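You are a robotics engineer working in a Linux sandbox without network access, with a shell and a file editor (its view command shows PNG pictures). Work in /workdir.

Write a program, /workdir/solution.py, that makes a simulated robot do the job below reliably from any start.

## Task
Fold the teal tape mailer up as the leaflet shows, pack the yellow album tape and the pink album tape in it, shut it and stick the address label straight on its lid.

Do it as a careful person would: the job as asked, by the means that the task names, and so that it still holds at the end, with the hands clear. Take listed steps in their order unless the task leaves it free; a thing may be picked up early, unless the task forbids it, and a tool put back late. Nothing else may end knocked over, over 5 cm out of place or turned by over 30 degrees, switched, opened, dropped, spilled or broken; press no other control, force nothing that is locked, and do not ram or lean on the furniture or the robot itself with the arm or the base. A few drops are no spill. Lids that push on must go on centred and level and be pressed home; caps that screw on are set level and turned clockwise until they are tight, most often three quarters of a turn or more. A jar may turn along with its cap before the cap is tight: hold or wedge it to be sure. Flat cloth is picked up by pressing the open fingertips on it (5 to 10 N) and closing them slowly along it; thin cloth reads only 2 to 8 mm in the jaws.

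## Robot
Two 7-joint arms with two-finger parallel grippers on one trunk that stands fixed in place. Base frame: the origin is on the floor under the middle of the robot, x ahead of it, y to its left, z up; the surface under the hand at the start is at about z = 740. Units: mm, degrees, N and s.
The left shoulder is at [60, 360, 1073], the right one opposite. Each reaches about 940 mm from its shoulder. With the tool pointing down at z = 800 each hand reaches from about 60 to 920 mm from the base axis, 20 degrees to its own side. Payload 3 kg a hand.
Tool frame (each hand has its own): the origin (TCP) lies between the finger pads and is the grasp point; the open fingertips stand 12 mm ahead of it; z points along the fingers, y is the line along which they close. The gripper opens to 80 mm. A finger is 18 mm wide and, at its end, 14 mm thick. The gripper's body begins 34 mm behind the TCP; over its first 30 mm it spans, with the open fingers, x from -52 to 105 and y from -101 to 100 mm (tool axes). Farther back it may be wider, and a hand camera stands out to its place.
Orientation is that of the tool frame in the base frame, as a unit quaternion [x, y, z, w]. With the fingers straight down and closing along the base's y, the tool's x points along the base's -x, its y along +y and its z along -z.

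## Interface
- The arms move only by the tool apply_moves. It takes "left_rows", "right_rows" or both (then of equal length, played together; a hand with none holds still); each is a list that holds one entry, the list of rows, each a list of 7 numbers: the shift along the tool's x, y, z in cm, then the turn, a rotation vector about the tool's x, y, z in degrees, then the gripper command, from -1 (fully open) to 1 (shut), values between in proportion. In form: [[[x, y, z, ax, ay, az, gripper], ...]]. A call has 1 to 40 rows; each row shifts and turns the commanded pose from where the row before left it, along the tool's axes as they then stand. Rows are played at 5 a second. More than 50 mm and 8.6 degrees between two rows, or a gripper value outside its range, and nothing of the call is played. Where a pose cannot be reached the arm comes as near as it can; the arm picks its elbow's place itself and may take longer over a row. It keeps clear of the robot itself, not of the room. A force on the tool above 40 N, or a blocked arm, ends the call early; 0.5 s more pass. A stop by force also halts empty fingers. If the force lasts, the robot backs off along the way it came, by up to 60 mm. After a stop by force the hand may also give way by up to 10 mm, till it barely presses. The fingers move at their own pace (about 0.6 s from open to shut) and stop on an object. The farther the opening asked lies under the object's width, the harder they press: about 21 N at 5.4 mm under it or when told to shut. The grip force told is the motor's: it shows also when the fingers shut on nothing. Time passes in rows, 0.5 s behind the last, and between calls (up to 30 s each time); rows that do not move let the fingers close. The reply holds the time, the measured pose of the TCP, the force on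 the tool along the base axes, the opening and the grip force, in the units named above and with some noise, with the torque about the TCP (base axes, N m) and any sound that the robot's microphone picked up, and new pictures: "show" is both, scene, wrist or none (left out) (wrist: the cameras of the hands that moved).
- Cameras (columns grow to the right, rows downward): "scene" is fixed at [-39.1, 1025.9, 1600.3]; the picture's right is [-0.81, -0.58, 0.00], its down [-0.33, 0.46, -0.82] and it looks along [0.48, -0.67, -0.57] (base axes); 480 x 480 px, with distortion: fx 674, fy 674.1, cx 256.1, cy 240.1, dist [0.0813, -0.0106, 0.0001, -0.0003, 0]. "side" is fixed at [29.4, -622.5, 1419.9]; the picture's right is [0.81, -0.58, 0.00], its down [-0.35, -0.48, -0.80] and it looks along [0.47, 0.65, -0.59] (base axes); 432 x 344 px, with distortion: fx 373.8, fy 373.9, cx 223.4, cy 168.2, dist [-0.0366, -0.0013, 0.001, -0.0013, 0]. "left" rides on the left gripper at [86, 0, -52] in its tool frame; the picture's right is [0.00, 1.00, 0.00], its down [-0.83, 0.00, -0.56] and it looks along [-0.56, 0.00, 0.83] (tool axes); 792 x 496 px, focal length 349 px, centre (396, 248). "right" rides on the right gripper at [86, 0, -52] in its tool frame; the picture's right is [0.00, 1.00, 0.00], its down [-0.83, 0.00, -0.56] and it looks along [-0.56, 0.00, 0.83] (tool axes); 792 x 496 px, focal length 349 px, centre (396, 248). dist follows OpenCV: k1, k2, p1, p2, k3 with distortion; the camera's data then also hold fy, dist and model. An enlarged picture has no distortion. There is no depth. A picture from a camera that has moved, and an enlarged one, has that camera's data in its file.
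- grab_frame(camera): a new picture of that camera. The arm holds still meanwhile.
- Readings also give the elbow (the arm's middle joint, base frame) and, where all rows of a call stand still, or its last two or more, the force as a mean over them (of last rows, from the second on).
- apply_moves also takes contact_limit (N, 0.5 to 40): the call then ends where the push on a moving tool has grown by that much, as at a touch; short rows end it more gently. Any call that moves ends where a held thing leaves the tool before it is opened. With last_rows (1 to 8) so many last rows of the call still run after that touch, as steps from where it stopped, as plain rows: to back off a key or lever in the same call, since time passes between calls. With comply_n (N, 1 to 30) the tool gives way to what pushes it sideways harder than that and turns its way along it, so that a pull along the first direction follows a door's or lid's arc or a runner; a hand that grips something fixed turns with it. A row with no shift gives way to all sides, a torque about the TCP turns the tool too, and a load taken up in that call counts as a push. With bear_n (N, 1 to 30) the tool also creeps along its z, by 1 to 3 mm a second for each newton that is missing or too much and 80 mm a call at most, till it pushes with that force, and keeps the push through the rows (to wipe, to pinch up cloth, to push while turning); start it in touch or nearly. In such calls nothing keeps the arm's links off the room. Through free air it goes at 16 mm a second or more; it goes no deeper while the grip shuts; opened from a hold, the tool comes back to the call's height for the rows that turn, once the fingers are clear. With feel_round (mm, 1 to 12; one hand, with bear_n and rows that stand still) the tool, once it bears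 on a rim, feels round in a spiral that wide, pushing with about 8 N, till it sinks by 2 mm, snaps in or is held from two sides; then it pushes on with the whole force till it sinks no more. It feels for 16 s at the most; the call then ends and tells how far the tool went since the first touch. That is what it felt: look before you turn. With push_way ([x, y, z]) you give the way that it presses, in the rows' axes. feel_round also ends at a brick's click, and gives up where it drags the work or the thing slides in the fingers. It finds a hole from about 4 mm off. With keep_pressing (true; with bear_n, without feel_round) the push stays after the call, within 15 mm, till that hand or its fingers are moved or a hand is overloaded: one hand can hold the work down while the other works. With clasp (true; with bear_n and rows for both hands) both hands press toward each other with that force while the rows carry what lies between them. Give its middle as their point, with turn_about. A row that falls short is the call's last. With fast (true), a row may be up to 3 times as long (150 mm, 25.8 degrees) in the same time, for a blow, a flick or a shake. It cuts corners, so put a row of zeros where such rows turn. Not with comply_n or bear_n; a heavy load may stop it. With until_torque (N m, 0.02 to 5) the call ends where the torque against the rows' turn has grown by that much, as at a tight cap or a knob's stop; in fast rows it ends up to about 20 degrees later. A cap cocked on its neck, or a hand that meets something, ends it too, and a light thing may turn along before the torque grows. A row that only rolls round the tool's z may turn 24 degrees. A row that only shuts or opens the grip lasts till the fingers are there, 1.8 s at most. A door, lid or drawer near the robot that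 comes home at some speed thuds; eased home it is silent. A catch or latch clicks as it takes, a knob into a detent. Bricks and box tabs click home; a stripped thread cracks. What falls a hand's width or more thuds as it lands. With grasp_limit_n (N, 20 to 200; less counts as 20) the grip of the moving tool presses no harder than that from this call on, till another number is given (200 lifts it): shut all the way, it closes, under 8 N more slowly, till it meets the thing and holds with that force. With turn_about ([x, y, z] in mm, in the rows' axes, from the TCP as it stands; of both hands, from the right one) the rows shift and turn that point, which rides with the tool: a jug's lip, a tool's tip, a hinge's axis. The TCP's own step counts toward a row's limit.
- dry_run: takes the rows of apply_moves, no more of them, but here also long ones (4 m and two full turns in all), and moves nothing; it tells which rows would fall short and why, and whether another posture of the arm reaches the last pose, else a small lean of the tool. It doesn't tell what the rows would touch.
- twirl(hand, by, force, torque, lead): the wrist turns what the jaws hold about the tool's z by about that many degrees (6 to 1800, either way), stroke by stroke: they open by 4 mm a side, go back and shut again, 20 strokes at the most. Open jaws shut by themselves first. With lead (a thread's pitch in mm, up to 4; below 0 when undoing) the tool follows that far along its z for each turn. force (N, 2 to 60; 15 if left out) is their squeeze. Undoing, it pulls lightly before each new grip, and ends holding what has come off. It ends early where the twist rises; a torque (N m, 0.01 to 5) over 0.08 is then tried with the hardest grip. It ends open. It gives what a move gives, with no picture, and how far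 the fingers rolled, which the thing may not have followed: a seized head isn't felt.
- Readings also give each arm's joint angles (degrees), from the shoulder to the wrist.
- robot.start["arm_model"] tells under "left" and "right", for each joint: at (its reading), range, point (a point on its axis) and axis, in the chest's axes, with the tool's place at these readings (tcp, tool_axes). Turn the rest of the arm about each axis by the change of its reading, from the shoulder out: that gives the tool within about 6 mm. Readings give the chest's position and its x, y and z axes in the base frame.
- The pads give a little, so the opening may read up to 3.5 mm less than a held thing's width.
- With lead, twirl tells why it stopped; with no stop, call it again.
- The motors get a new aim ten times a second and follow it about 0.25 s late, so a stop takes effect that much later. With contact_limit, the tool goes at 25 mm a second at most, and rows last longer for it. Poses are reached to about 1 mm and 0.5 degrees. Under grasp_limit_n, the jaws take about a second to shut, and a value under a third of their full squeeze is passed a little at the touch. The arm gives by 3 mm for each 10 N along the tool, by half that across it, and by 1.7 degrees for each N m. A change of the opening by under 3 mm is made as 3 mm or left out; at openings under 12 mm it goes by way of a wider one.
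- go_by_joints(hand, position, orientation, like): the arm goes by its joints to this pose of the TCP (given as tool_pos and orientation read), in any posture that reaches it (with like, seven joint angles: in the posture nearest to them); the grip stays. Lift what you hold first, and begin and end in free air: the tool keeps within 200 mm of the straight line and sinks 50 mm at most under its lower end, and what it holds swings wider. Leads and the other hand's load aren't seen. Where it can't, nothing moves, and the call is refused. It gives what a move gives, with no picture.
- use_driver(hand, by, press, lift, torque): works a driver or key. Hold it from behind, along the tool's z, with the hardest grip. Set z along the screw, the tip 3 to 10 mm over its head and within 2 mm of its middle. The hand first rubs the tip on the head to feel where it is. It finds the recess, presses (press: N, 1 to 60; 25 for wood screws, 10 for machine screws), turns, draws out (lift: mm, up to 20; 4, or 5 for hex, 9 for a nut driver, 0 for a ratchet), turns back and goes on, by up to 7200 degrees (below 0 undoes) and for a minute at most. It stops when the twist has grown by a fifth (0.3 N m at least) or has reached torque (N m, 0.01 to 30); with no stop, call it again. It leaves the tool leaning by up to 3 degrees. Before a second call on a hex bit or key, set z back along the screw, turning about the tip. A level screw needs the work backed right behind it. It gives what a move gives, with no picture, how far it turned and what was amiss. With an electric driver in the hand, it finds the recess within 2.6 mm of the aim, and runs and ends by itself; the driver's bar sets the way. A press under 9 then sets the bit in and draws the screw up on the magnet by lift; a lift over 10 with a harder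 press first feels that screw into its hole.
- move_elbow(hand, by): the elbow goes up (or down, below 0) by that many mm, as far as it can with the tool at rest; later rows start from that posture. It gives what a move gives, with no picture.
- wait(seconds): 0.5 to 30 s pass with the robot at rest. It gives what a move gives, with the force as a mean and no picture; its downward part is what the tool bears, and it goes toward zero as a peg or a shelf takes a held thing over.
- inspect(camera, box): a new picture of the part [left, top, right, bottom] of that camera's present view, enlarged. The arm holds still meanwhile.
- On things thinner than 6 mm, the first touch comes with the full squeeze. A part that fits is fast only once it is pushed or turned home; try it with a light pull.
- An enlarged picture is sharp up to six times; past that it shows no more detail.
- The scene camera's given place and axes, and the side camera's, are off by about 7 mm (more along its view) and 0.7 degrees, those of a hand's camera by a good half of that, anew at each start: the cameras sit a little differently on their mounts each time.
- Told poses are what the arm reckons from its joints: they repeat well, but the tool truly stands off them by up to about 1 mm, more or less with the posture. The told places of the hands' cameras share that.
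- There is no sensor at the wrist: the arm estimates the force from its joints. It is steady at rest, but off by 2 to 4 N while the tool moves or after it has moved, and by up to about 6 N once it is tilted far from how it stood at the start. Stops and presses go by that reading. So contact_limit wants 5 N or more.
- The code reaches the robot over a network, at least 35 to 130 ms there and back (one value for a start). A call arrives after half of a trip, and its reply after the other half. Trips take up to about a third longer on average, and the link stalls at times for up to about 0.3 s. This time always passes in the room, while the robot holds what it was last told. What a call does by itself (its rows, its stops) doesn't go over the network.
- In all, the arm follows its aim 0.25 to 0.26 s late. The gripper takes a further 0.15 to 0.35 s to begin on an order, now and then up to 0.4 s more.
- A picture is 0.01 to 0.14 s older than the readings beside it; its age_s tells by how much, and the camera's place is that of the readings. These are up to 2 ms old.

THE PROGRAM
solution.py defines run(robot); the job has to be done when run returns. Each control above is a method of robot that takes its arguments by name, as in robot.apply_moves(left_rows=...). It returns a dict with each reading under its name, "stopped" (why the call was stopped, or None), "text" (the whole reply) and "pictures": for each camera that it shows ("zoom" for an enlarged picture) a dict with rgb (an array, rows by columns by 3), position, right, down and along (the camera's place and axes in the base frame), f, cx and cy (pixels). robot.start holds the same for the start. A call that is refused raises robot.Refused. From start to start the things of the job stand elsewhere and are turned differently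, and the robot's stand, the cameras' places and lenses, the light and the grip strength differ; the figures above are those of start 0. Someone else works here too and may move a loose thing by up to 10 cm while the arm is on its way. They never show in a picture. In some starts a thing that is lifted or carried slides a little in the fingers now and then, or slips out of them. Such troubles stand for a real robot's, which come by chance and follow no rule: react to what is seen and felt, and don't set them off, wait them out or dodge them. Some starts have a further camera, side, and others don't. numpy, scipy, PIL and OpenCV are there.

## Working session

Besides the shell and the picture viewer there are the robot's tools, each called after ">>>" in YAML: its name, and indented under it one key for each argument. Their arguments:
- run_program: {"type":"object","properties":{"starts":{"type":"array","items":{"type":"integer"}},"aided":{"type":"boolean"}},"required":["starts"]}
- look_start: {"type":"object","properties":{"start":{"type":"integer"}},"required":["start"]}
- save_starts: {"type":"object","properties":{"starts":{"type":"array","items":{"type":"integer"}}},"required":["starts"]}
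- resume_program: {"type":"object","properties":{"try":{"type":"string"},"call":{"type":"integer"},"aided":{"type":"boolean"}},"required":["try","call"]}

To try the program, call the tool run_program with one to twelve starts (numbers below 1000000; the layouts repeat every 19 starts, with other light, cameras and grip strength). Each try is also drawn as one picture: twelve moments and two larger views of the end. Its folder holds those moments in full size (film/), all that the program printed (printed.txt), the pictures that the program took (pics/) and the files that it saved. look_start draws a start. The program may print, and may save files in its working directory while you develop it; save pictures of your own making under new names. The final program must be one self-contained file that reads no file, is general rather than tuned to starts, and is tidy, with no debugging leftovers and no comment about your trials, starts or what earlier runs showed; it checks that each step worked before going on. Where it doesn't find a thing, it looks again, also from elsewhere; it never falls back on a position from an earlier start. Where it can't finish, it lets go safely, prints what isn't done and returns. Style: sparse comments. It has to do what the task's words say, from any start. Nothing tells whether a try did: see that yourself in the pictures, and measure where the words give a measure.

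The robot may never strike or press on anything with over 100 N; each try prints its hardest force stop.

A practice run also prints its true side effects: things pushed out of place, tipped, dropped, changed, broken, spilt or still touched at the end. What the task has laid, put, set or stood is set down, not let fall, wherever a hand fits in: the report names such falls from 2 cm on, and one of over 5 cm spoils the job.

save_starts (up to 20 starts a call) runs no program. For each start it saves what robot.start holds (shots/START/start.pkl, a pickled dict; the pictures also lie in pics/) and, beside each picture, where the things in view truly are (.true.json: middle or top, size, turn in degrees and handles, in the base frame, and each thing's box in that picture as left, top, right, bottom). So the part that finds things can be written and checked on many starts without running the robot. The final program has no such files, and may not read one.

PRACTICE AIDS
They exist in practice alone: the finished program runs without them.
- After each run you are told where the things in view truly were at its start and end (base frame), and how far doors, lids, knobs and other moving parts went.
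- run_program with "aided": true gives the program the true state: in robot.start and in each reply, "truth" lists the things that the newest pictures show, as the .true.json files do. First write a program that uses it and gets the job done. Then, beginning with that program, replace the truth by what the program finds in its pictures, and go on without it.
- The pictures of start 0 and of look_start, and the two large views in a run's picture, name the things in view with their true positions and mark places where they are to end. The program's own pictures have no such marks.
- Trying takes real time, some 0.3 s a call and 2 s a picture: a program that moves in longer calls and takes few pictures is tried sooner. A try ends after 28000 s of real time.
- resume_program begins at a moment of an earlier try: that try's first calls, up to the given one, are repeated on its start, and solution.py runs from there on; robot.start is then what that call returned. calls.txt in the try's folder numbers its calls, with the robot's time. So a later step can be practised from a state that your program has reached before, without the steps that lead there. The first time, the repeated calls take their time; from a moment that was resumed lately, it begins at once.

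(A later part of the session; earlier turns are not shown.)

View /workdir/v/chk.png

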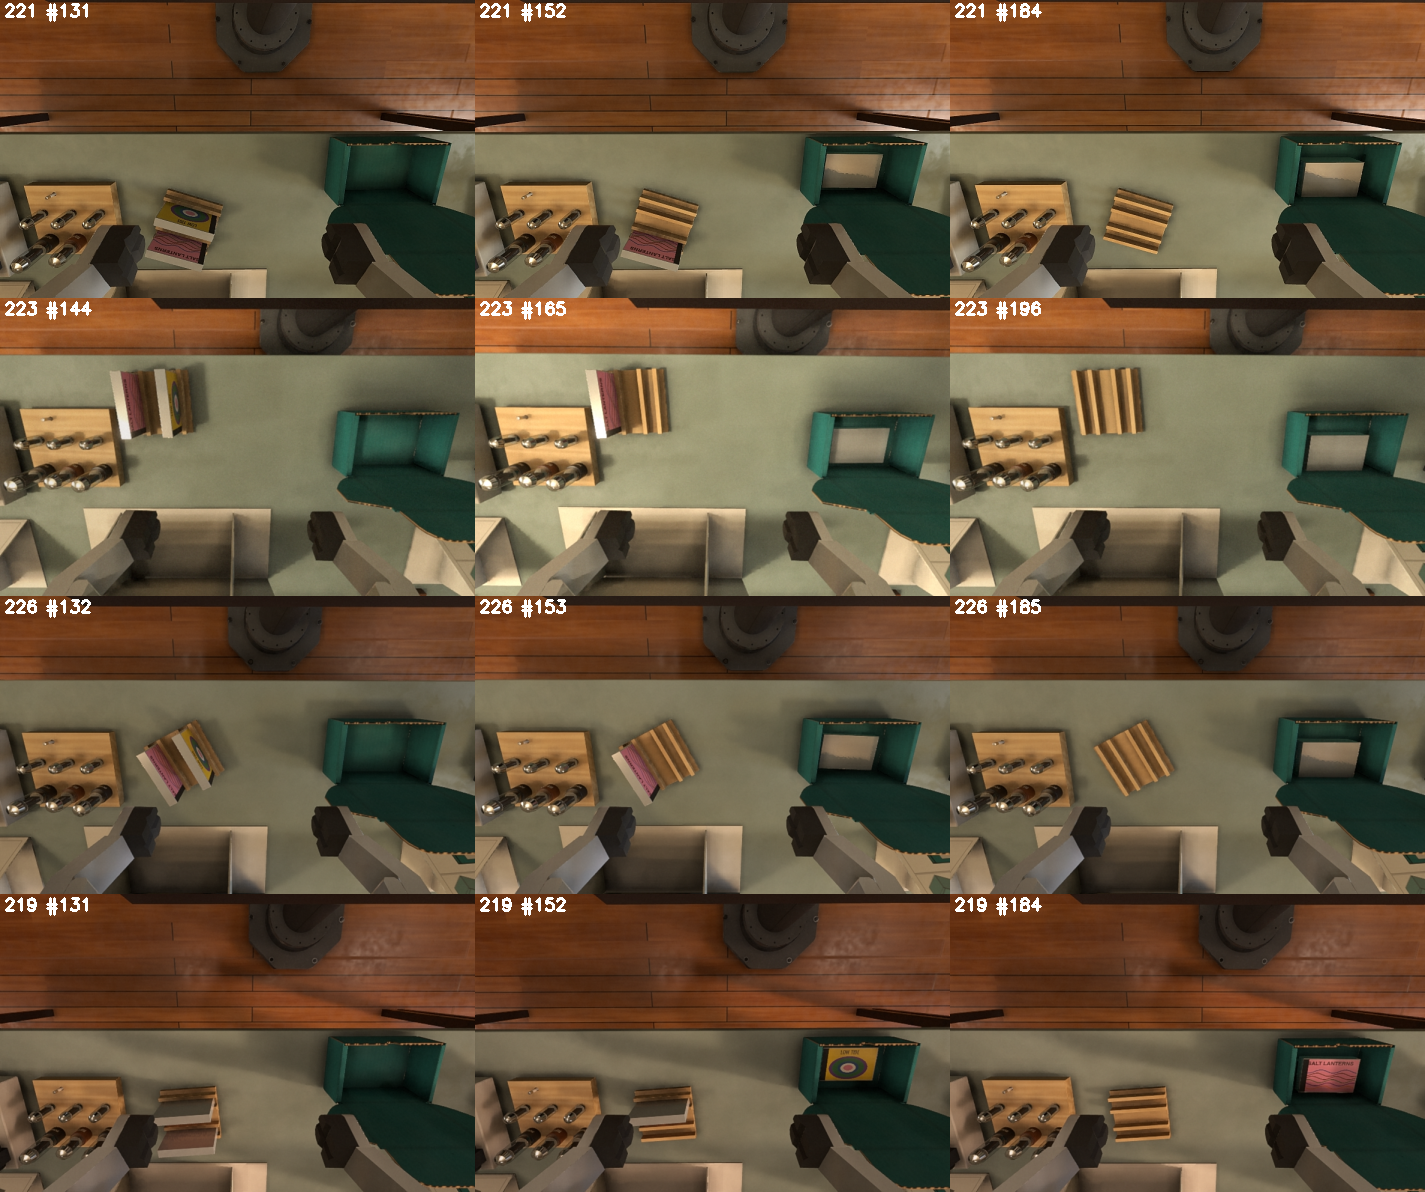

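```bash
cd /workdir; python3 - <<'E'
def load(s):
    L=[l.split() for l in open(f'runs/128_start{s}/calls.txt')]
    t=[float(l[1]) for l in L]
    return [(int(l[0]),l[3],round(t[i]-(t[i-1] if i else 0),1)) for i,l in enumerate(L)]
a,b=load(223),load(221)
for i in range(40,128): print(i+1,a[i][1][:6],a[i][2],'|',b[i][1][:6],b[i][2])
E
grep -n "def go" -A48 p_base.py | grep -v '#D' | head -120
```

```text
41 apply_ 3.8 | apply_ 3.0
42 apply_ 1.8 | apply_ 1.8
43 apply_ 4.3 | apply_ 4.3
44 wait 3.6 | wait 3.6
45 apply_ 1.3 | apply_ 1.3
46 apply_ 5.6 | apply_ 5.8
47 apply_ 4.8 | apply_ 4.8
48 apply_ 1.1 | apply_ 3.4
49 apply_ 3.4 | apply_ 1.8
50 apply_ 1.7 | apply_ 4.3
51 apply_ 4.4 | wait 3.6
52 wait 3.5 | apply_ 1.6
53 apply_ 1.4 | apply_ 3.5
54 apply_ 4.1 | wait 3.6
55 wait 3.5 | apply_ 1.2
56 apply_ 1.2 | apply_ 2.3
57 apply_ 2.2 | apply_ 4.4
58 apply_ 4.7 | wait 2.5
59 wait 2.5 | apply_ 2.0
60 apply_ 2.1 | apply_ 2.3
61 apply_ 2.4 | apply_ 4.6
62 apply_ 4.6 | apply_ 3.0
63 apply_ 2.9 | apply_ 6.7
64 apply_ 6.7 | apply_ 3.5
65 apply_ 4.2 | apply_ 5.6
66 apply_ 5.5 | apply_ 3.2
67 apply_ 3.2 | apply_ 1.3
68 apply_ 1.3 | apply_ 1.6
69 apply_ 1.6 | apply_ 2.7
70 apply_ 2.5 | apply_ 2.4
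71 apply_ 3.2 | apply_ 1.5
72 apply_ 0.9 | apply_ 2.4
73 apply_ 2.2 | apply_ 5.5
74 apply_ 0.7 | apply_ 4.6
75 apply_ 1.5 | apply_ 3.6
76 apply_ 1.9 | wait 3.5
77 apply_ 3.1 | apply_ 1.4
78 apply_ 1.4 | apply_ 2.0
79 apply_ 1.5 | apply_ 4.2
80 apply_ 3.3 | wait 2.5
81 apply_ 2.3 | apply_ 1.8
82 apply_ 1.6 | apply_ 2.4
83 apply_ 2.3 | apply_ 0.7
84 apply_ 5.5 | apply_ 3.6
85 apply_ 4.8 | apply_ 5.5
86 apply_ 1.2 | apply_ 3.2
87 apply_ 3.5 | apply_ 1.3
88 wait 3.6 | apply_ 1.6
89 apply_ 1.3 | apply_ 3.6
90 apply_ 1.9 | apply_ 2.3
91 apply_ 4.2 | apply_ 2.4
92 wait 2.6 | apply_ 1.3
93 apply_ 1.7 | apply_ 1.6
94 apply_ 2.1 | go_by_ 1.1
95 apply_ 0.8 | apply_ 1.6
96 apply_ 3.5 | apply_ 4.2
97 apply_ 5.6 | apply_ 1.7
98 apply_ 3.1 | go_by_ 1.2
99 apply_ 1.3 | grab_f 0.1
100 apply_ 1.6 | grab_f 0.0
101 apply_ 2.8 | grab_f 0.1
102 apply_ 2.3 | grab_f 0.2
103 apply_ 2.3 | grab_f 0.1
104 apply_ 1.9 | apply_ 5.1
105 apply_ 1.7 | grab_f 0.1
106 go_by_ 0.9 | apply_ 1.8
107 apply_ 1.7 | apply_ 1.5
108 apply_ 4.0 | apply_ 2.0
109 apply_ 2.3 | apply_ 1.5
110 go_by_ 2.7 | apply_ 3.6
111 grab_f 0.1 | grab_f 0.0
112 grab_f 0.0 | grab_f 0.1
113 grab_f 0.1 | apply_ 1.8
114 grab_f 0.2 | apply_ 1.6
115 grab_f 0.1 | apply_ 3.9
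116 apply_ 6.9 | apply_ 3.0
117 grab_f 0.0 | go_by_ 0.8
118 apply_ 2.3 | grab_f 0.1
119 apply_ 1.7 | grab_f 0.0
120 apply_ 2.0 | grab_f 0.1
121 apply_ 1.5 | apply_ 2.4
122 apply_ 4.2 | apply_ 4.5
123 grab_f 0.1 | apply_ 2.2
124 grab_f 0.1 | apply_ 2.1
125 apply_ 1.8 | apply_ 4.2
126 apply_ 1.6 | apply_ 1.3
127 apply_ 4.0 | go_by_ 1.3
128 apply_ 2.9 | grab_f 0.1
175:    def go(self, ways, **options):
176-        """Plays waypoints for one or both hands; after a stop it goes on slowly. False if a touch ended the move."""
177-        ways = {**{h: [to()] for h in SIDE if self.aim[h] is not self.goal[h]}, **ways}
178-        paths = padded({h: line(self.goal[h], way) for h, way in ways.items()})
179-        goals, stops, slow = {h: path[-1] for h, path in paths.items()}, 0, 0
180-        while any(paths.values()):
181-            paths = padded({h: line(self.aim[h], [to(*pose, speed=20 if i < slow else 245) for i, pose in enumerate(path)])
182-                            for h, path in paths.items()})
183-            row = self.send({h: path[:40] for h, path in paths.items()}, **options)
184-            paths = {h: path[40 if row is None else max(row - 2, 0):] for h, path in paths.items()}
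185-            stops, slow = stops + (row is not None), 0 if row is None else 3
186-            if row and ('contact_limit' in options or stops > 1):
187-                break
188-            if row:
189-                paths = {h: paths.get(h) or [goals.get(h, self.goal[h])] for h in SIDE}
190-                paths = padded(paths)
191-        self.goal.update({h: self.aim[h] for h in paths})
192-        touched = stops > 0 and 'contact_limit' in options
193-        if not touched and any(np.linalg.norm(self.aim[h][0] - goal[0]) > 20 for h, goal in goals.items()):
194-            raise Failed(self.last['stopped'] or 'a hand did not get to its place')
195-        return not touched
196-
197-    def travel(self, hand, *way):
198-        """The same way through free air, bowed forward where the wrist would come too near the shoulder."""
199-        bowed = []
200-        for p, M, gap in line(self.goal[hand], way)[:-1]:
201-            x, y, z = from_shoulder(hand, p, M)
202-            bowed.append(to(p + X * max(0, np.sqrt(max(285 ** 2 - y * y - z * z, 0)) - abs(x)), M, gap, 245))
203-        return bowed + [way[-1]]
204-
205-    def rise(self, hand, height):
206-        return to(raised(self.goal[hand][0], height), speed=120)
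207-
208-    def wait(self, seconds):
209-        self.last = self.robot.wait(seconds=seconds)
210-
211-    def shortfall(self, hand, way):
212-        """What the robot has against these waypoints; nothing if it reaches them all."""
213-        text = self.robot.dry_run(**{hand + '_rows': rows(self.aim[hand], [(p, M, 80) for p, M, *_ in way])})['text']
214-        return text if 'fall short' in text else ''
215-
216-    def swing(self, hand, waypoint, like):
217-        """Goes to a waypoint by the joints, into the posture nearest to like."""
218-        p, M = waypoint[:2]
219-        try:
220-            self.last = self.robot.go_by_joints(hand=hand, position=p.tolist(), like=like,
221-                                                orientation=Rotation.from_matrix(M).as_quat().tolist())
222-        except self.robot.Refused:
223-            return False
```

>>> run_program:
  starts: [228,229,230,231,232,233,234,235,236,237]

```text
start 228: the program ran to its end; ended at 543 s after 232 calls; force stops 0; side effects: none; picture: runs/129_start228/film.png
truly, at the start (base frame, mm): teal tape mailer middle [568.0, 45.0, 741.0], turned -91.0 degrees; yellow album tape middle [468.0, -349.0, 783.0], turned -136.0 degrees; teal tape mailer inside top [572.0, 45.0, 743.0], turned -91.0 degrees; pink album tape middle [516.0, -400.0, 783.0], turned -136.0 degrees; address label middle [470.0, 382.0, 815.0], turned -85.0 degrees; teal tape mailer left wall top middle [572.0, 198.0, 741.0], turned to 0.0 degrees (shut 90.0, open 0.0); teal tape mailer left outer wall middle [571.0, 164.0, 741.0], turned to -0.0 degrees (shut 90.0, open 0.0); teal tape mailer left inner wall middle [573.0, 231.0, 741.0], turned to 0.0 degrees (shut 90.0, open 0.0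); teal tape mailer left front ear middle [485.0, 156.0, 741.0], turned to -0.0 degrees (shut 90.0, open 0.0); teal tape mailer left back ear middle [657.0, 153.0, 741.0], turned to 0.0 degrees (shut 90.0, open 0.0); label feeder middle [508.0, 385.0, 777.0], turned -85.0 degrees; teal tape mailer front wall middle [482.0, 47.0, 741.0], turned to 0.0 degrees (shut 90.0, open 0.0); teal tape mailer back wall middle [656.0, 43.0, 741.0], turned to -0.0 degrees (shut 90.0, open 0.0); teal tape mailer left lid wing middle [744.0, 140.0, 741.0], turned to 0.0 degrees (shut 90.0, open 0.0); mailer leaflet middle [766.0, 390.0, 873.0], turned -88.0 degrees; tape holder middle [492.0, -375.0, 751.0], turned -136.0 degrees
truly, at the end (base frame, mm): teal tape mailer middle [439.0, 3.0, 741.0], turned -90.0 degrees; yellow album tape middle [458.0, 3.0, 751.0], turned -90.0 degrees; pink album tape middle [458.0, 3.0, 768.0], turned -90.0 degrees; address label middle [438.0, -16.0, 802.0], turned -90.0 degrees; teal tape mailer left wall top middle [438.0, 88.0, 803.0], turned to 83.7 degrees (shut 90.0, open 0.0); teal tape mailer right wall top middle [439.0, -83.0, 803.0], turned to 88.2 degrees (shut 90.0, open 0.0); teal tape mailer left outer wall middle [438.0, 91.0, 772.0], turned to 89.6 degrees (shut 90.0, open 0.0); teal tape mailer right outer wall middle [439.0, -86.0, 772.0], turned to 89.6 degrees (shut 90.0, open 0.0); teal tape mailer left front ear middle [407.0, 88.0, 771.0], turned to 89.5 degrees (shut 90.0, open 0.0); teal tape mailer left lid wing middle [439.0, 77.0, 778.0], turned to 96.7 degrees (shut 90.0, open 0.0); teal tape mailer right lid wing middle [440.0, -71.0, 778.0], turned to 97.4 degrees (shut 90.0, open 0.0); teal tape mailer left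 inner wall middle [438.0, 84.0, 773.0], turned to 95.6 degrees (shut 90.0, open 0.0); teal tape mailer right inner wall middle [439.0, -79.0, 773.0], turned to 91.2 degrees (shut 90.0, open 0.0); teal tape mailer left back ear middle [469.0, 88.0, 770.0], turned to 89.5 degrees (shut 90.0, open 0.0); teal tape mailer right back ear middle [470.0, -82.0, 770.0], turned to 89.5 degrees (shut 90.0, open 0.0); label feeder middle [507.0, 385.0, 777.0], turned -85.0 degrees
truly, parts that move: teal tape mailer left wall top turns from 90 (shut) to 0 (open) degrees: 0 at the start, 0 to 99 on the way, 83.7 at the end; teal tape mailer left outer wall turns from 90 (shut) to 0 (open) degrees: -0 at the start, -0.2 to 90.4 on the way, 89.6 at the end; teal tape mailer left inner wall turns from 90 (shut) to 0 (open) degrees: 0 at the start, 0 to 119.5 on the way, 95.6 at the end; teal tape mailer left front ear turns from 90 (shut) to 0 (open) degrees: -0 at the start, -0 to 152.4 on the way, 89.5 at the end; teal tape mailer left back ear turns from 90 (shut) to 0 (open) degrees: 0 at the start, 0 to 131.2 on the way, 89.5 at the end; teal tape mailer front wall turns from 90 (shut) to 0 (open) degrees: 0 at the start, -31 to 92.4 on the way, 89.4 at the end; teal tape mailer back wall turns from 90 (shut) to 0 (open) degrees: -0 at the start, -0 to 136.3 on the way, 90.9 at the end; teal tape mailer left lid wing turns from 90 (shut) to 0 (open) degrees: 0 at the start, -3.6 to 166.8 on the way, 96.7 at the end
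The mailer is folded, packed, shut and labelled.

start 229: the program ran to its end; ended at 540 s after 223 calls; force stops 0; side effects: none; picture: runs/129_start229/film.png
truly, at the start (base frame, mm): teal tape mailer middle [542.0, 109.0, 741.0], turned -102.0 degrees; yellow album tape middle [508.0, -342.0, 783.0], turned -42.0 degrees; teal tape mailer inside top [546.0, 108.0, 743.0], turned -102.0 degrees; pink album tape middle [555.0, -289.0, 783.0], turned -42.0 degrees; address label middle [562.0, 399.0, 815.0], turned -76.0 degrees; teal tape mailer left front ear middle [480.0, 234.0, 741.0], turned to -0.0 degrees (shut 90.0, open 0.0); pickup leaflet middle [776.0, -320.0, 873.0], turned 90.0 degrees; teal tape mailer left outer wall middle [566.0, 226.0, 741.0], turned to -0.0 degrees (shut 90.0, open 0.0); teal tape mailer left wall top middle [573.0, 259.0, 741.0], turned to 0.0 degrees (shut 90.0, open 0.0); teal tape mailer left inner wall middle [579.0, 291.0, 741.0], turned to 0.0 degrees (shut 90.0, open 0.0); teal tape mailer front wall middle [457.0, 127.0, 741.0], turned to 0.0 degrees (shut 90.0, open 0.0); tape holder middle [531.0, -316.0, 751.0], turned -42.0 degrees; label feeder middle [599.0, 407.0, 777.0], turned -76.0 degrees; teal tape mailer left back ear middle [648.0, 199.0, 741.0], turned to 0.0 degrees (shut 90.0, open 0.0); power tube middle [585.0, -457.0, 794.0], turned -90.0 degrees; teal tape mailer right inner wall middle [504.0, -73.0, 741.0], turned to 0.0 degrees (shut 90.0, open 0.0)
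truly, at the end (base frame, mm): teal tape mailer middle [438.0, 24.0, 741.0], turned -90.0 degrees; yellow album tape middle [457.0, 26.0, 751.0], turned -90.0 degrees; teal tape mailer inside top [442.0, 24.0, 743.0], turned -90.0 degrees; pink album tape middle [457.0, 26.0, 768.0], turned -90.0 degrees; address label middle [439.0, 5.0, 803.0], turned -90.0 degrees; teal tape mailer right wall top middle [438.0, -61.0, 803.0], turned to 80.8 degrees (shut 90.0, open 0.0); teal tape mailer left wall top middle [437.0, 109.0, 803.0], turned to 86.5 degrees (shut 90.0, open 0.0); teal tape mailer right outer wall middle [438.0, -64.0, 772.0], turned to 89.6 degrees (shut 90.0, open 0.0); teal tape mailer right front ear middle [406.0, -61.0, 771.0], turned to 89.5 degrees (shut 90.0, open 0.0); teal tape mailer right lid wing middle [438.0, -50.0, 778.0], turned to 97.2 degrees (shut 90.0, open 0.0); teal tape mailer right inner wall middle [438.0, -57.0, 774.0], turned to 98.4 degrees (shut 90.0, open 0.0); teal tape mailer right back ear middle [469.0, -61.0, 770.0], turned to 89.5 degrees (shut 90.0, open 0.0); teal tape mailer lid middle [438.0, 24.0, 800.0], turned to 91.5 degrees (shut 90.0, open 0.0); teal tape mailer left outer wall middle [437.0, 113.0, 772.0], turned to 89.6 degrees (shut 90.0, open 0.0); teal tape mailer left front ear middle [406.0, 109.0, 771.0], turned to 89.5 degrees (shut 90.0, open 0.0); teal tape mailer left lid wing middle [438.0, 98.0, 778.0], turned to 98.7 degrees (shut 90.0, open 0.0)
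truly, parts that move: teal tape mailer left front ear turns from 90 (shut) to 0 (open) degrees: -0 at the start, -0 to 153.1 on the way, 89.5 at the end; teal tape mailer left outer wall turns from 90 (shut) to 0 (open) degrees: -0 at the start, -0.1 to 90.5 on the way, 89.6 at the end; teal tape mailer left wall top turns from 90 (shut) to 0 (open) degrees: 0 at the start, 0 to 99.1 on the way, 86.5 at the end; teal tape mailer left inner wall turns from 90 (shut) to 0 (open) degrees: 0 at the start, 0 to 118.6 on the way, 92.8 at the end; teal tape mailer front wall turns from 90 (shut) to 0 (open) degrees: 0 at the start, -31.1 to 92.4 on the way, 89.3 at the end; teal tape mailer left back ear turns from 90 (shut) to 0 (open) degrees: 0 at the start, 0 to 129.6 on the way, 89.5 at the end; teal tape mailer right inner wall turns from 90 (shut) to 0 (open) degrees: 0 at the start, 0 to 120 on the way, 98.4 at the end; teal tape mailer right front ear turns from 90 (shut) to 0 (open) degrees: -0 at the start, -0 to 142.6 on the way, 89.5 at the end
The mailer is folded, packed, shut and labelled.

start 230: the program ran to its end; ended at 579 s after 260 calls; force stops 0; side effects: none; picture: runs/129_start230/film.png
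truly, at the start (base frame, mm): teal tape mailer middle [467.0, -25.0, 741.0], turned -100.0 degrees; yellow album tape middle [525.0, -407.0, 783.0], turned 100.0 degrees; teal tape mailer inside top [471.0, -25.0, 743.0], turned -100.0 degrees; pink album tape middle [456.0, -419.0, 783.0], turned 100.0 degrees; address label middle [462.0, 330.0, 815.0], turned -60.0 degrees; teal tape mailer left front ear middle [401.0, 98.0, 741.0], turned to -0.0 degrees (shut 90.0, open 0.0); teal tape mailer front wall middle [381.0, -10.0, 741.0], turned to 0.0 degrees (shut 90.0, open 0.0); teal tape mailer left outer wall middle [487.0, 93.0, 741.0], turned to -0.0 degrees (shut 90.0, open 0.0); teal tape mailer left wall top middle [493.0, 126.0, 741.0], turned to 0.0 degrees (shut 90.0, open 0.0); teal tape mailer right inner wall middle [435.0, -208.0, 741.0], turned to 0.0 degrees (shut 90.0, open 0.0); tape holder middle [490.0, -413.0, 751.0], turned 100.0 degrees; teal tape mailer left inner wall middle [498.0, 159.0, 741.0], turned to 0.0 degrees (shut 90.0, open 0.0); teal tape mailer right wall top middle [441.0, -175.0, 741.0], turned to 0.0 degrees (shut 90.0, open 0.0); teal tape mailer right back ear middle [532.0, -148.0, 741.0], turned to 0.0 degrees (shut 90.0, open 0.0); teal tape mailer left back ear middle [570.0, 69.0, 741.0], turned to 0.0 degrees (shut 90.0, open 0.0); teal tape mailer right outer wall middle [446.0, -142.0, 741.0], turned to -0.0 degrees (shut 90.0, open 0.0)
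truly, at the end (base frame, mm): teal tape mailer middle [440.0, -44.0, 741.0], turned -90.0 degrees; yellow album tape middle [460.0, -43.0, 751.0], turned 90.0 degrees; teal tape mailer inside top [444.0, -44.0, 743.0], turned -90.0 degrees; pink album tape middle [460.0, -43.0, 768.0], turned 90.0 degrees; address label middle [491.0, 345.0, 815.0], turned -60.0 degrees; teal tape mailer left wall top middle [441.0, 41.0, 803.0], turned to 82.5 degrees (shut 90.0, open 0.0); teal tape mailer right wall top middle [440.0, -129.0, 803.0], turned to 79.7 degrees (shut 90.0, open 0.0); teal tape mailer left outer wall middle [441.0, 44.0, 772.0], turned to 89.6 degrees (shut 90.0, open 0.0); teal tape mailer right outer wall middle [440.0, -133.0, 772.0], turned to 89.6 degrees (shut 90.0, open 0.0); teal tape mailer left front ear middle [409.0, 41.0, 771.0], turned to 89.5 degrees (shut 90.0, open 0.0); teal tape mailer right front ear middle [408.0, -129.0, 771.0], turned to 89.5 degrees (shut 90.0, open 0.0); teal tape mailer right lid wing middle [441.0, -119.0, 778.0], turned to 97.0 degrees (shut 90.0, open 0.0); teal tape mailer left lid wing middle [442.0, 29.0, 778.0], turned to 98.8 degrees (shut 90.0, open 0.0); teal tape mailer right inner wall middle [440.0, -126.0, 774.0], turned to 99.5 degrees (shut 90.0, open 0.0); teal tape mailer left inner wall middle [441.0, 37.0, 773.0], turned to 96.8 degrees (shut 90.0, open 0.0); teal tape mailer right back ear middle [471.0, -130.0, 770.0], turned to 89.5 degrees (shut 90.0, open 0.0)
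truly, parts that move: teal tape mailer left front ear turns from 90 (shut) to 0 (open) degrees: -0 at the start, -0.2 to 148.8 on the way, 89.5 at the end; teal tape mailer front wall turns from 90 (shut) to 0 (open) degrees: 0 at the start, -31.3 to 92.5 on the way, 89.5 at the end; teal tape mailer left outer wall turns from 90 (shut) to 0 (open) degrees: -0 at the start, -0 to 90.4 on the way, 89.6 at the end; teal tape mailer left wall top turns from 90 (shut) to 0 (open) degrees: 0 at the start, 0 to 99.1 on the way, 82.5 at the end; teal tape mailer right inner wall turns from 90 (shut) to 0 (open) degrees: 0 at the start, 0 to 120.7 on the way, 99.5 at the end; teal tape mailer left inner wall turns from 90 (shut) to 0 (open) degrees: 0 at the start, 0 to 117.4 on the way, 96.8 at the end; teal tape mailer right wall top turns from 90 (shut) to 0 (open) degrees: 0 at the start, 0 to 80 on the way, 79.7 at the end; teal tape mailer right back ear turns from 90 (shut) to 0 (open) degrees: 0 at the start, -0.2 to 133.4 on the way, 89.5 at the end
Trying again: the label is not in the hand.
Trying again: the label is not in the hand.
Stopped: the label is not in the hand. Not done: sticking the label on.

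start 231: the program ran to its end; ended at 559 s after 247 calls; force stops 0; side effects: none; picture: runs/129_start231/film.png
truly, at the start (base frame, mm): teal tape mailer middle [420.0, -22.0, 741.0], turned -91.0 degrees; yellow album tape middle [397.0, -316.0, 783.0], turned -99.0 degrees; teal tape mailer inside top [424.0, -22.0, 743.0], turned -91.0 degrees; pink album tape middle [466.0, -327.0, 783.0], turned -99.0 degrees; address label middle [374.0, 387.0, 815.0], turned -125.0 degrees; tape holder middle [431.0, -321.0, 751.0], turned -99.0 degrees; pickup leaflet middle [676.0, -370.0, 873.0], turned 90.0 degrees; teal tape mailer right inner wall middle [417.0, -209.0, 741.0], turned to 0.0 degrees (shut 90.0, open 0.0); teal tape mailer right wall top middle [418.0, -175.0, 741.0], turned to 0.0 degrees (shut 90.0, open 0.0); teal tape mailer left inner wall middle [423.0, 164.0, 741.0], turned to 0.0 degrees (shut 90.0, open 0.0); teal tape mailer left back ear middle [508.0, 86.0, 741.0], turned to 0.0 degrees (shut 90.0, open 0.0); teal tape mailer left wall top middle [423.0, 130.0, 741.0], turned to 0.0 degrees (shut 90.0, open 0.0); teal tape mailer right back ear middle [504.0, -134.0, 741.0], turned to 0.0 degrees (shut 90.0, open 0.0); teal tape mailer right outer wall middle [419.0, -141.0, 741.0], turned to -0.0 degrees (shut 90.0, open 0.0); teal tape mailer left outer wall middle [422.0, 97.0, 741.0], turned to -0.0 degrees (shut 90.0, open 0.0); teal tape mailer left lid wing middle [595.0, 74.0, 741.0], turned to 0.0 degrees (shut 90.0, open 0.0)
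truly, at the end (base frame, mm): teal tape mailer middle [420.0, 4.0, 741.0], turned -90.0 degrees; yellow album tape middle [439.0, 3.0, 751.0], turned -90.0 degrees; teal tape mailer inside top [424.0, 4.0, 743.0], turned -90.0 degrees; pink album tape middle [439.0, 3.0, 768.0], turned -90.0 degrees; address label middle [422.0, -14.0, 802.0], turned -90.0 degrees; teal tape mailer left wall top middle [420.0, 89.0, 803.0], turned to 82.2 degrees (shut 90.0, open 0.0); teal tape mailer right wall top middle [420.0, -81.0, 803.0], turned to 83.4 degrees (shut 90.0, open 0.0); label feeder middle [404.0, 366.0, 777.0], turned -125.0 degrees; teal tape mailer left outer wall middle [420.0, 92.0, 772.0], turned to 89.6 degrees (shut 90.0, open 0.0); teal tape mailer right outer wall middle [420.0, -85.0, 772.0], turned to 89.6 degrees (shut 90.0, open 0.0); teal tape mailer left lid wing middle [420.0, 78.0, 778.0], turned to 96.4 degrees (shut 90.0, open 0.0); teal tape mailer left inner wall middle [420.0, 85.0, 773.0], turned to 97.0 degrees (shut 90.0, open 0.0); teal tape mailer left front ear middle [388.0, 89.0, 771.0], turned to 89.5 degrees (shut 90.0, open 0.0); teal tape mailer right lid wing middle [421.0, -70.0, 778.0], turned to 99.1 degrees (shut 90.0, open 0.0); teal tape mailer right front ear middle [388.0, -81.0, 771.0], turned to 89.5 degrees (shut 90.0, open 0.0); teal tape mailer right inner wall middle [420.0, -78.0, 773.0], turned to 95.9 degrees (shut 90.0, open 0.0)
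truly, parts that move: teal tape mailer right inner wall turns from 90 (shut) to 0 (open) degrees: 0 at the start, 0 to 120.2 on the way, 95.9 at the end; teal tape mailer right wall top turns from 90 (shut) to 0 (open) degrees: 0 at the start, 0 to 83.6 on the way, 83.4 at the end; teal tape mailer left inner wall turns from 90 (shut) to 0 (open) degrees: 0 at the start, 0 to 116 on the way, 97 at the end; teal tape mailer left back ear turns from 90 (shut) to 0 (open) degrees: 0 at the start, 0 to 131.5 on the way, 89.5 at the end; teal tape mailer left wall top turns from 90 (shut) to 0 (open) degrees: 0 at the start, 0 to 98.9 on the way, 82.2 at the end; teal tape mailer right back ear turns from 90 (shut) to 0 (open) degrees: 0 at the start, -0.2 to 135.4 on the way, 89.5 at the end; teal tape mailer right outer wall turns from 90 (shut) to 0 (open) degrees: -0 at the start, -0.8 to 101.1 on the way, 89.6 at the end; teal tape mailer left outer wall turns from 90 (shut) to 0 (open) degrees: -0 at the start, -0.1 to 90.4 on the way, 89.6 at the end
Trying again: the tape is not in the right hand.
The mailer is folded, packed, shut and labelled.

start 232: the program ran to its end; ended at 554 s after 242 calls; force stops 0; side effects: none; picture: runs/129_start232/film.png
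truly, at the start (base frame, mm): teal tape mailer middle [496.0, -76.0, 741.0], turned -85.0 degrees; yellow album tape middle [464.0, -345.0, 783.0], turned 172.0 degrees; teal tape mailer inside top [500.0, -75.0, 743.0], turned -85.0 degrees; pink album tape middle [454.0, -415.0, 783.0], turned 172.0 degrees; address label middle [415.0, 279.0, 815.0], turned -87.0 degrees; tape holder middle [459.0, -380.0, 751.0], turned 172.0 degrees; power tube middle [535.0, -557.0, 794.0], turned -90.0 degrees; preamp tube middle [470.0, -557.0, 780.0], turned -90.0 degrees; teal tape mailer right inner wall middle [511.0, -261.0, 741.0], turned to 0.0 degrees (shut 90.0, open 0.0); mailer leaflet middle [713.0, 335.0, 873.0], turned -86.0 degrees; teal tape mailer right wall top middle [508.0, -228.0, 741.0], turned to 0.0 degrees (shut 90.0, open 0.0); preamp tube middle [470.0, -615.0, 780.0], turned -90.0 degrees; rectifier tube middle [535.0, -615.0, 788.0], turned -90.0 degrees; teal tape mailer right outer wall middle [505.0, -194.0, 741.0], turned to -0.0 degrees (shut 90.0, open 0.0); pickup leaflet middle [726.0, -420.0, 873.0], turned 90.0 degrees; teal tape mailer right front ear middle [419.0, -192.0, 741.0], turned to -0.0 degrees (shut 90.0, open 0.0)
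truly, at the end (base frame, mm): teal tape mailer middle [438.0, -43.0, 741.0], turned -90.0 degrees; yellow album tape middle [457.0, -41.0, 751.0], turned -90.0 degrees; teal tape mailer inside top [442.0, -43.0, 743.0], turned -90.0 degrees; pink album tape middle [457.0, -43.0, 768.0], turned -90.0 degrees; address label middle [438.0, -61.0, 802.0], turned -90.0 degrees; teal tape mailer left wall top middle [437.0, 43.0, 803.0], turned to 85.2 degrees (shut 90.0, open 0.0); teal tape mailer right wall top middle [438.0, -128.0, 803.0], turned to 83.1 degrees (shut 90.0, open 0.0); label feeder middle [453.0, 281.0, 777.0], turned -87.0 degrees; teal tape mailer left outer wall middle [437.0, 46.0, 772.0], turned to 89.6 degrees (shut 90.0, open 0.0); teal tape mailer left front ear middle [405.0, 42.0, 771.0], turned to 89.5 degrees (shut 90.0, open 0.0); teal tape mailer left lid wing middle [438.0, 32.0, 778.0], turned to 97.2 degrees (shut 90.0, open 0.0); teal tape mailer right outer wall middle [438.0, -131.0, 772.0], turned to 89.6 degrees (shut 90.0, open 0.0); teal tape mailer right front ear middle [406.0, -128.0, 771.0], turned to 89.5 degrees (shut 90.0, open 0.0); teal tape mailer left inner wall middle [437.0, 39.0, 773.0], turned to 94.1 degrees (shut 90.0, open 0.0); teal tape mailer right lid wing middle [439.0, -117.0, 778.0], turned to 97.5 degrees (shut 90.0, open 0.0); teal tape mailer right inner wall middle [438.0, -124.0, 773.0], turned to 96.2 degrees (shut 90.0, open 0.0)
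truly, parts that move: teal tape mailer right inner wall turns from 90 (shut) to 0 (open) degrees: 0 at the start, 0 to 119.9 on the way, 96.2 at the end; teal tape mailer right wall top turns from 90 (shut) to 0 (open) degrees: 0 at the start, 0 to 83.3 on the way, 83.1 at the end; teal tape mailer right outer wall turns from 90 (shut) to 0 (open) degrees: -0 at the start, -1.1 to 101.3 on the way, 89.6 at the end; teal tape mailer right front ear turns from 90 (shut) to 0 (open) degrees: -0 at the start, -0 to 144.5 on the way, 89.5 at the end; teal tape mailer left lid wing turns from 90 (shut) to 0 (open) degrees: 0 at the start, -4.6 to 168 on the way, 97.2 at the end; teal tape mailer left back ear turns from 90 (shut) to 0 (open) degrees: 0 at the start, 0 to 133.1 on the way, 89.5 at the end; teal tape mailer left inner wall turns from 90 (shut) to 0 (open) degrees: 0 at the start, 0 to 114.3 on the way, 94.1 at the end; teal tape mailer front wall turns from 90 (shut) to 0 (open) degrees: 0 at the start, -31.7 to 92.4 on the way, 89.4 at the end
Trying again: the tape is not in the right hand.
The mailer is folded, packed, shut and labelled.

start 233: the program ran to its end; ended at 554 s after 228 calls; force stops 0; side effects: none; picture: runs/129_start233/film.png
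truly, at the start (base frame, mm): teal tape mailer middle [368.0, 63.0, 741.0], turned -91.0 degrees; yellow album tape middle [434.0, -268.0, 783.0], turned 147.0 degrees; teal tape mailer inside top [372.0, 63.0, 743.0], turned -91.0 degrees; pink album tape middle [395.0, -326.0, 783.0], turned 147.0 degrees; address label middle [355.0, 348.0, 815.0], turned -74.0 degrees; pickup leaflet middle [676.0, -320.0, 873.0], turned 90.0 degrees; power tube middle [485.0, -457.0, 794.0], turned -90.0 degrees; teal tape mailer left back ear middle [457.0, 171.0, 741.0], turned to 0.0 degrees (shut 90.0, open 0.0); tape holder middle [415.0, -297.0, 751.0], turned 147.0 degrees; teal tape mailer left lid wing middle [544.0, 158.0, 741.0], turned to 0.0 degrees (shut 90.0, open 0.0); teal tape mailer back wall middle [455.0, 61.0, 741.0], turned to -0.0 degrees (shut 90.0, open 0.0); teal tape mailer lid middle [541.0, 59.0, 741.0], turned to -0.0 degrees (shut 90.0, open 0.0); preamp tube middle [420.0, -457.0, 780.0], turned -90.0 degrees; teal tape mailer left outer wall middle [371.0, 182.0, 741.0], turned to -0.0 degrees (shut 90.0, open 0.0); teal tape mailer left wall top middle [372.0, 216.0, 741.0], turned to 0.0 degrees (shut 90.0, open 0.0); rectifier tube middle [485.0, -515.0, 788.0], turned -90.0 degrees
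truly, at the end (base frame, mm): teal tape mailer middle [420.0, 22.0, 741.0], turned -90.0 degrees; yellow album tape middle [439.0, 24.0, 751.0], turned 90.0 degrees; teal tape mailer inside top [424.0, 22.0, 743.0], turned -90.0 degrees; pink album tape middle [439.0, 24.0, 768.0], turned 90.0 degrees; address label middle [420.0, 3.0, 802.0], turned -90.0 degrees; teal tape mailer right wall top middle [419.0, -63.0, 803.0], turned to 82.0 degrees (shut 90.0, open 0.0); label feeder middle [391.0, 358.0, 777.0], turned -74.0 degrees; teal tape mailer left wall top middle [420.0, 108.0, 803.0], turned to 82.0 degrees (shut 90.0, open 0.0); teal tape mailer right outer wall middle [419.0, -66.0, 772.0], turned to 89.6 degrees (shut 90.0, open 0.0); teal tape mailer right lid wing middle [420.0, -52.0, 778.0], turned to 97.9 degrees (shut 90.0, open 0.0); teal tape mailer right inner wall middle [419.0, -59.0, 773.0], turned to 97.3 degrees (shut 90.0, open 0.0); teal tape mailer right front ear middle [387.0, -63.0, 771.0], turned to 89.5 degrees (shut 90.0, open 0.0); teal tape mailer right back ear middle [450.0, -63.0, 770.0], turned to 89.5 degrees (shut 90.0, open 0.0); teal tape mailer lid middle [420.0, 22.0, 800.0], turned to 91.5 degrees (shut 90.0, open 0.0); tape holder middle [415.0, -297.0, 751.0], turned 147.0 degrees; teal tape mailer left outer wall middle [420.0, 111.0, 772.0], turned to 89.6 degrees (shut 90.0, open 0.0)
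truly, parts that move: teal tape mailer left back ear turns from 90 (shut) to 0 (open) degrees: 0 at the start, 0 to 129.7 on the way, 89.5 at the end; teal tape mailer left lid wing turns from 90 (shut) to 0 (open) degrees: 0 at the start, -4.1 to 167.7 on the way, 97.7 at the end; teal tape mailer back wall turns from 90 (shut) to 0 (open) degrees: -0 at the start, -0 to 136.3 on the way, 90.9 at the end; teal tape mailer lid turns from 90 (shut) to 0 (open) degrees: -0 at the start, -5.5 to 91.5 on the way, 91.5 at the end; teal tape mailer left outer wall turns from 90 (shut) to 0 (open) degrees: -0 at the start, -0.1 to 90.4 on the way, 89.6 at the end; teal tape mailer left wall top turns from 90 (shut) to 0 (open) degrees: 0 at the start, 0 to 99 on the way, 82 at the end; teal tape mailer left inner wall turns from 90 (shut) to 0 (open) degrees: 0 at the start, 0 to 114.2 on the way, 97.2 at the end; teal tape mailer right inner wall turns from 90 (shut) to 0 (open) degrees: 0 at the start, 0 to 119.9 on the way, 97.3 at the end
The mailer is folded, packed, shut and labelled.

start 234: the program ran to its end; ended at 513 s after 225 calls; force stops 0; side effects: none; picture: runs/129_start234/film.png
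truly, at the start (base frame, mm): teal tape mailer middle [533.0, 39.0, 741.0], turned -119.0 degrees; yellow album tape middle [592.0, -276.0, 783.0], turned 160.0 degrees; teal tape mailer inside top [536.0, 37.0, 743.0], turned -119.0 degrees; pink album tape middle [568.0, -341.0, 783.0], turned 160.0 degrees; address label middle [482.0, 345.0, 815.0], turned -93.0 degrees; tape holder middle [580.0, -308.0, 751.0], turned 160.0 degrees; power tube middle [585.0, -507.0, 794.0], turned -90.0 degrees; preamp tube middle [520.0, -507.0, 780.0], turned -90.0 degrees; mailer leaflet middle [789.0, 365.0, 873.0], turned -90.0 degrees; teal tape mailer right inner wall middle [442.0, -124.0, 741.0], turned to 0.0 degrees (shut 90.0, open 0.0); pickup leaflet middle [776.0, -370.0, 873.0], turned 90.0 degrees; teal tape mailer right lid wing middle [635.0, -133.0, 741.0], turned to 0.0 degrees (shut 90.0, open 0.0); teal tape mailer right back ear middle [554.0, -99.0, 741.0], turned to 0.0 degrees (shut 90.0, open 0.0); label feeder middle [520.0, 343.0, 777.0], turned -93.0 degrees; teal tape mailer left inner wall middle [624.0, 201.0, 741.0], turned to 0.0 degrees (shut 90.0, open 0.0); teal tape mailer left wall top middle [607.0, 172.0, 741.0], turned to 0.0 degrees (shut 90.0, open 0.0)
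truly, at the end (base frame, mm): teal tape mailer middle [439.0, 2.0, 741.0], turned -89.0 degrees; yellow album tape middle [458.0, 1.0, 751.0], turned 91.0 degrees; teal tape mailer inside top [443.0, 2.0, 743.0], turned -89.0 degrees; pink album tape middle [458.0, 0.0, 768.0], turned 91.0 degrees; address label middle [439.0, -18.0, 802.0], turned -90.0 degrees; teal tape mailer left wall top middle [438.0, 87.0, 803.0], turned to 82.9 degrees (shut 90.0, open 0.0); teal tape mailer right wall top middle [440.0, -83.0, 803.0], turned to 83.1 degrees (shut 90.0, open 0.0); teal tape mailer left outer wall middle [438.0, 91.0, 772.0], turned to 89.6 degrees (shut 90.0, open 0.0); teal tape mailer left front ear middle [406.0, 87.0, 771.0], turned to 89.5 degrees (shut 90.0, open 0.0); teal tape mailer left lid wing middle [439.0, 76.0, 778.0], turned to 98.5 degrees (shut 90.0, open 0.0); teal tape mailer left inner wall middle [438.0, 84.0, 773.0], turned to 96.3 degrees (shut 90.0, open 0.0); teal tape mailer right outer wall middle [440.0, -86.0, 772.0], turned to 89.6 degrees (shut 90.0, open 0.0); teal tape mailer right front ear middle [408.0, -83.0, 771.0], turned to 89.5 degrees (shut 90.0, open 0.0); label feeder middle [520.0, 343.0, 777.0], turned -93.0 degrees; teal tape mailer right lid wing middle [440.0, -72.0, 778.0], turned to 97.7 degrees (shut 90.0, open 0.0); teal tape mailer right inner wall middle [440.0, -79.0, 773.0], turned to 96.2 degrees (shut 90.0, open 0.0)
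truly, parts that move: teal tape mailer right inner wall turns from 90 (shut) to 0 (open) degrees: 0 at the start, 0 to 120.2 on the way, 96.2 at the end; teal tape mailer right lid wing turns from 90 (shut) to 0 (open) degrees: 0 at the start, -0.2 to 168.1 on the way, 97.7 at the end; teal tape mailer right back ear turns from 90 (shut) to 0 (open) degrees: 0 at the start, 0 to 128.8 on the way, 89.5 at the end; teal tape mailer left inner wall turns from 90 (shut) to 0 (open) degrees: 0 at the start, 0 to 118.7 on the way, 96.3 at the end; teal tape mailer left wall top turns from 90 (shut) to 0 (open) degrees: 0 at the start, 0 to 99 on the way, 82.9 at the end; teal tape mailer left outer wall turns from 90 (shut) to 0 (open) degrees: -0 at the start, -0.1 to 90.4 on the way, 89.6 at the end; teal tape mailer left front ear turns from 90 (shut) to 0 (open) degrees: -0 at the start, -1.5 to 152.7 on the way, 89.5 at the end; teal tape mailer left back ear turns from 90 (shut) to 0 (open) degrees: 0 at the start, 0 to 132.1 on the way, 89.5 at the end
The mailer is folded, packed, shut and labelled.

start 235: the program ran to its end; ended at 534 s after 221 calls; force stops 2, the hardest at 48 N; side effects: none; picture: runs/129_start235/film.png
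truly, at the start (base frame, mm): teal tape mailer middle [540.0, -81.0, 741.0], turned -89.0 degrees; yellow album tape middle [592.0, -388.0, 783.0], turned 167.0 degrees; teal tape mailer inside top [544.0, -81.0, 743.0], turned -89.0 degrees; pink album tape middle [576.0, -456.0, 783.0], turned 167.0 degrees; address label middle [498.0, 280.0, 815.0], turned -104.0 degrees; tape holder middle [584.0, -422.0, 751.0], turned 167.0 degrees; teal tape mailer right inner wall middle [544.0, -267.0, 741.0], turned to 0.0 degrees (shut 90.0, open 0.0); teal tape mailer right wall top middle [543.0, -234.0, 741.0], turned to 0.0 degrees (shut 90.0, open 0.0); teal tape mailer right outer wall middle [543.0, -200.0, 741.0], turned to -0.0 degrees (shut 90.0, open 0.0); teal tape mailer right back ear middle [628.0, -189.0, 741.0], turned to 0.0 degrees (shut 90.0, open 0.0); label feeder middle [535.0, 271.0, 777.0], turned -104.0 degrees; teal tape mailer right front ear middle [457.0, -193.0, 741.0], turned to -0.0 degrees (shut 90.0, open 0.0); teal tape mailer left inner wall middle [536.0, 105.0, 741.0], turned to 0.0 degrees (shut 90.0, open 0.0); teal tape mailer left wall top middle [537.0, 72.0, 741.0], turned to 0.0 degrees (shut 90.0, open 0.0); teal tape mailer left outer wall middle [537.0, 38.0, 741.0], turned to -0.0 degrees (shut 90.0, open 0.0); teal tape mailer left front ear middle [452.0, 27.0, 741.0], turned to -0.0 degrees (shut 90.0, open 0.0)
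truly, at the end (base frame, mm): teal tape mailer middle [480.0, -41.0, 741.0], turned -89.0 degrees; yellow album tape middle [497.0, -37.0, 768.0], turned 91.0 degrees; teal tape mailer inside top [484.0, -41.0, 743.0], turned -89.0 degrees; pink album tape middle [499.0, -54.0, 751.0], turned -88.0 degrees; address label middle [498.0, 280.0, 815.0], turned -104.0 degrees; teal tape mailer left wall top middle [477.0, 46.0, 804.0], turned to 60.2 degrees (shut 90.0, open 0.0); teal tape mailer left lid wing middle [474.0, 30.0, 804.0], turned to 105.5 degrees (shut 90.0, open 0.0); teal tape mailer tuck flap middle [429.0, -42.0, 819.0], turned to 102.4 degrees (shut 90.0, open 0.0); teal tape mailer lid middle [484.0, -41.0, 824.0], turned to 66.0 degrees (shut 90.0, open 0.0); teal tape mailer left front ear middle [445.0, 43.0, 772.0], turned to 89.3 degrees (shut 90.0, open 0.0); teal tape mailer left inner wall middle [478.0, 29.0, 780.0], turned to 93.3 degrees (shut 90.0, open 0.0); teal tape mailer left outer wall middle [477.0, 48.0, 772.0], turned to 87.8 degrees (shut 90.0, open 0.0); teal tape mailer left back ear middle [508.0, 45.0, 770.0], turned to 89.4 degrees (shut 90.0, open 0.0); teal tape mailer right wall top middle [482.0, -126.0, 803.0], turned to 82.1 degrees (shut 90.0, open 0.0); teal tape mailer front wall middle [422.0, -43.0, 772.0], turned to 87.6 degrees (shut 90.0, open 0.0); label feeder middle [535.0, 271.0, 777.0], turned -104.0 degrees
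truly, parts that move: teal tape mailer right inner wall turns from 90 (shut) to 0 (open) degrees: 0 at the start, 0 to 118.9 on the way, 97.2 at the end; teal tape mailer right wall top turns from 90 (shut) to 0 (open) degrees: 0 at the start, 0 to 87.6 on the way, 82.1 at the end; teal tape mailer right outer wall turns from 90 (shut) to 0 (open) degrees: -0 at the start, -0.2 to 90.5 on the way, 89.6 at the end; teal tape mailer right back ear turns from 90 (shut) to 0 (open) degrees: 0 at the start, 0 to 130.5 on the way, 89.5 at the end; teal tape mailer right front ear turns from 90 (shut) to 0 (open) degrees: -0 at the start, -1.5 to 150.3 on the way, 89.5 at the end; teal tape mailer left inner wall turns from 90 (shut) to 0 (open) degrees: 0 at the start, 0 to 120 on the way, 93.3 at the end; teal tape mailer left wall top turns from 90 (shut) to 0 (open) degrees: 0 at the start, 0 to 79.6 on the way, 60.2 at the end; teal tape mailer left outer wall turns from 90 (shut) to 0 (open) degrees: -0 at the start, -0.4 to 100.5 on the way, 87.8 at the end
Trying again: the tape is not in the right hand.
Stopped: stopped in row 6 (left hand): the force on the tool passed its limit at 42 N (the readings are from after the stop); the commanded pose is now the measured one. Not done: shutting the mailer, sticking the label on.

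start 236: the program ran to its end; ended at 517 s after 224 calls; force stops 0; side effects: none; picture: runs/129_start236/film.png
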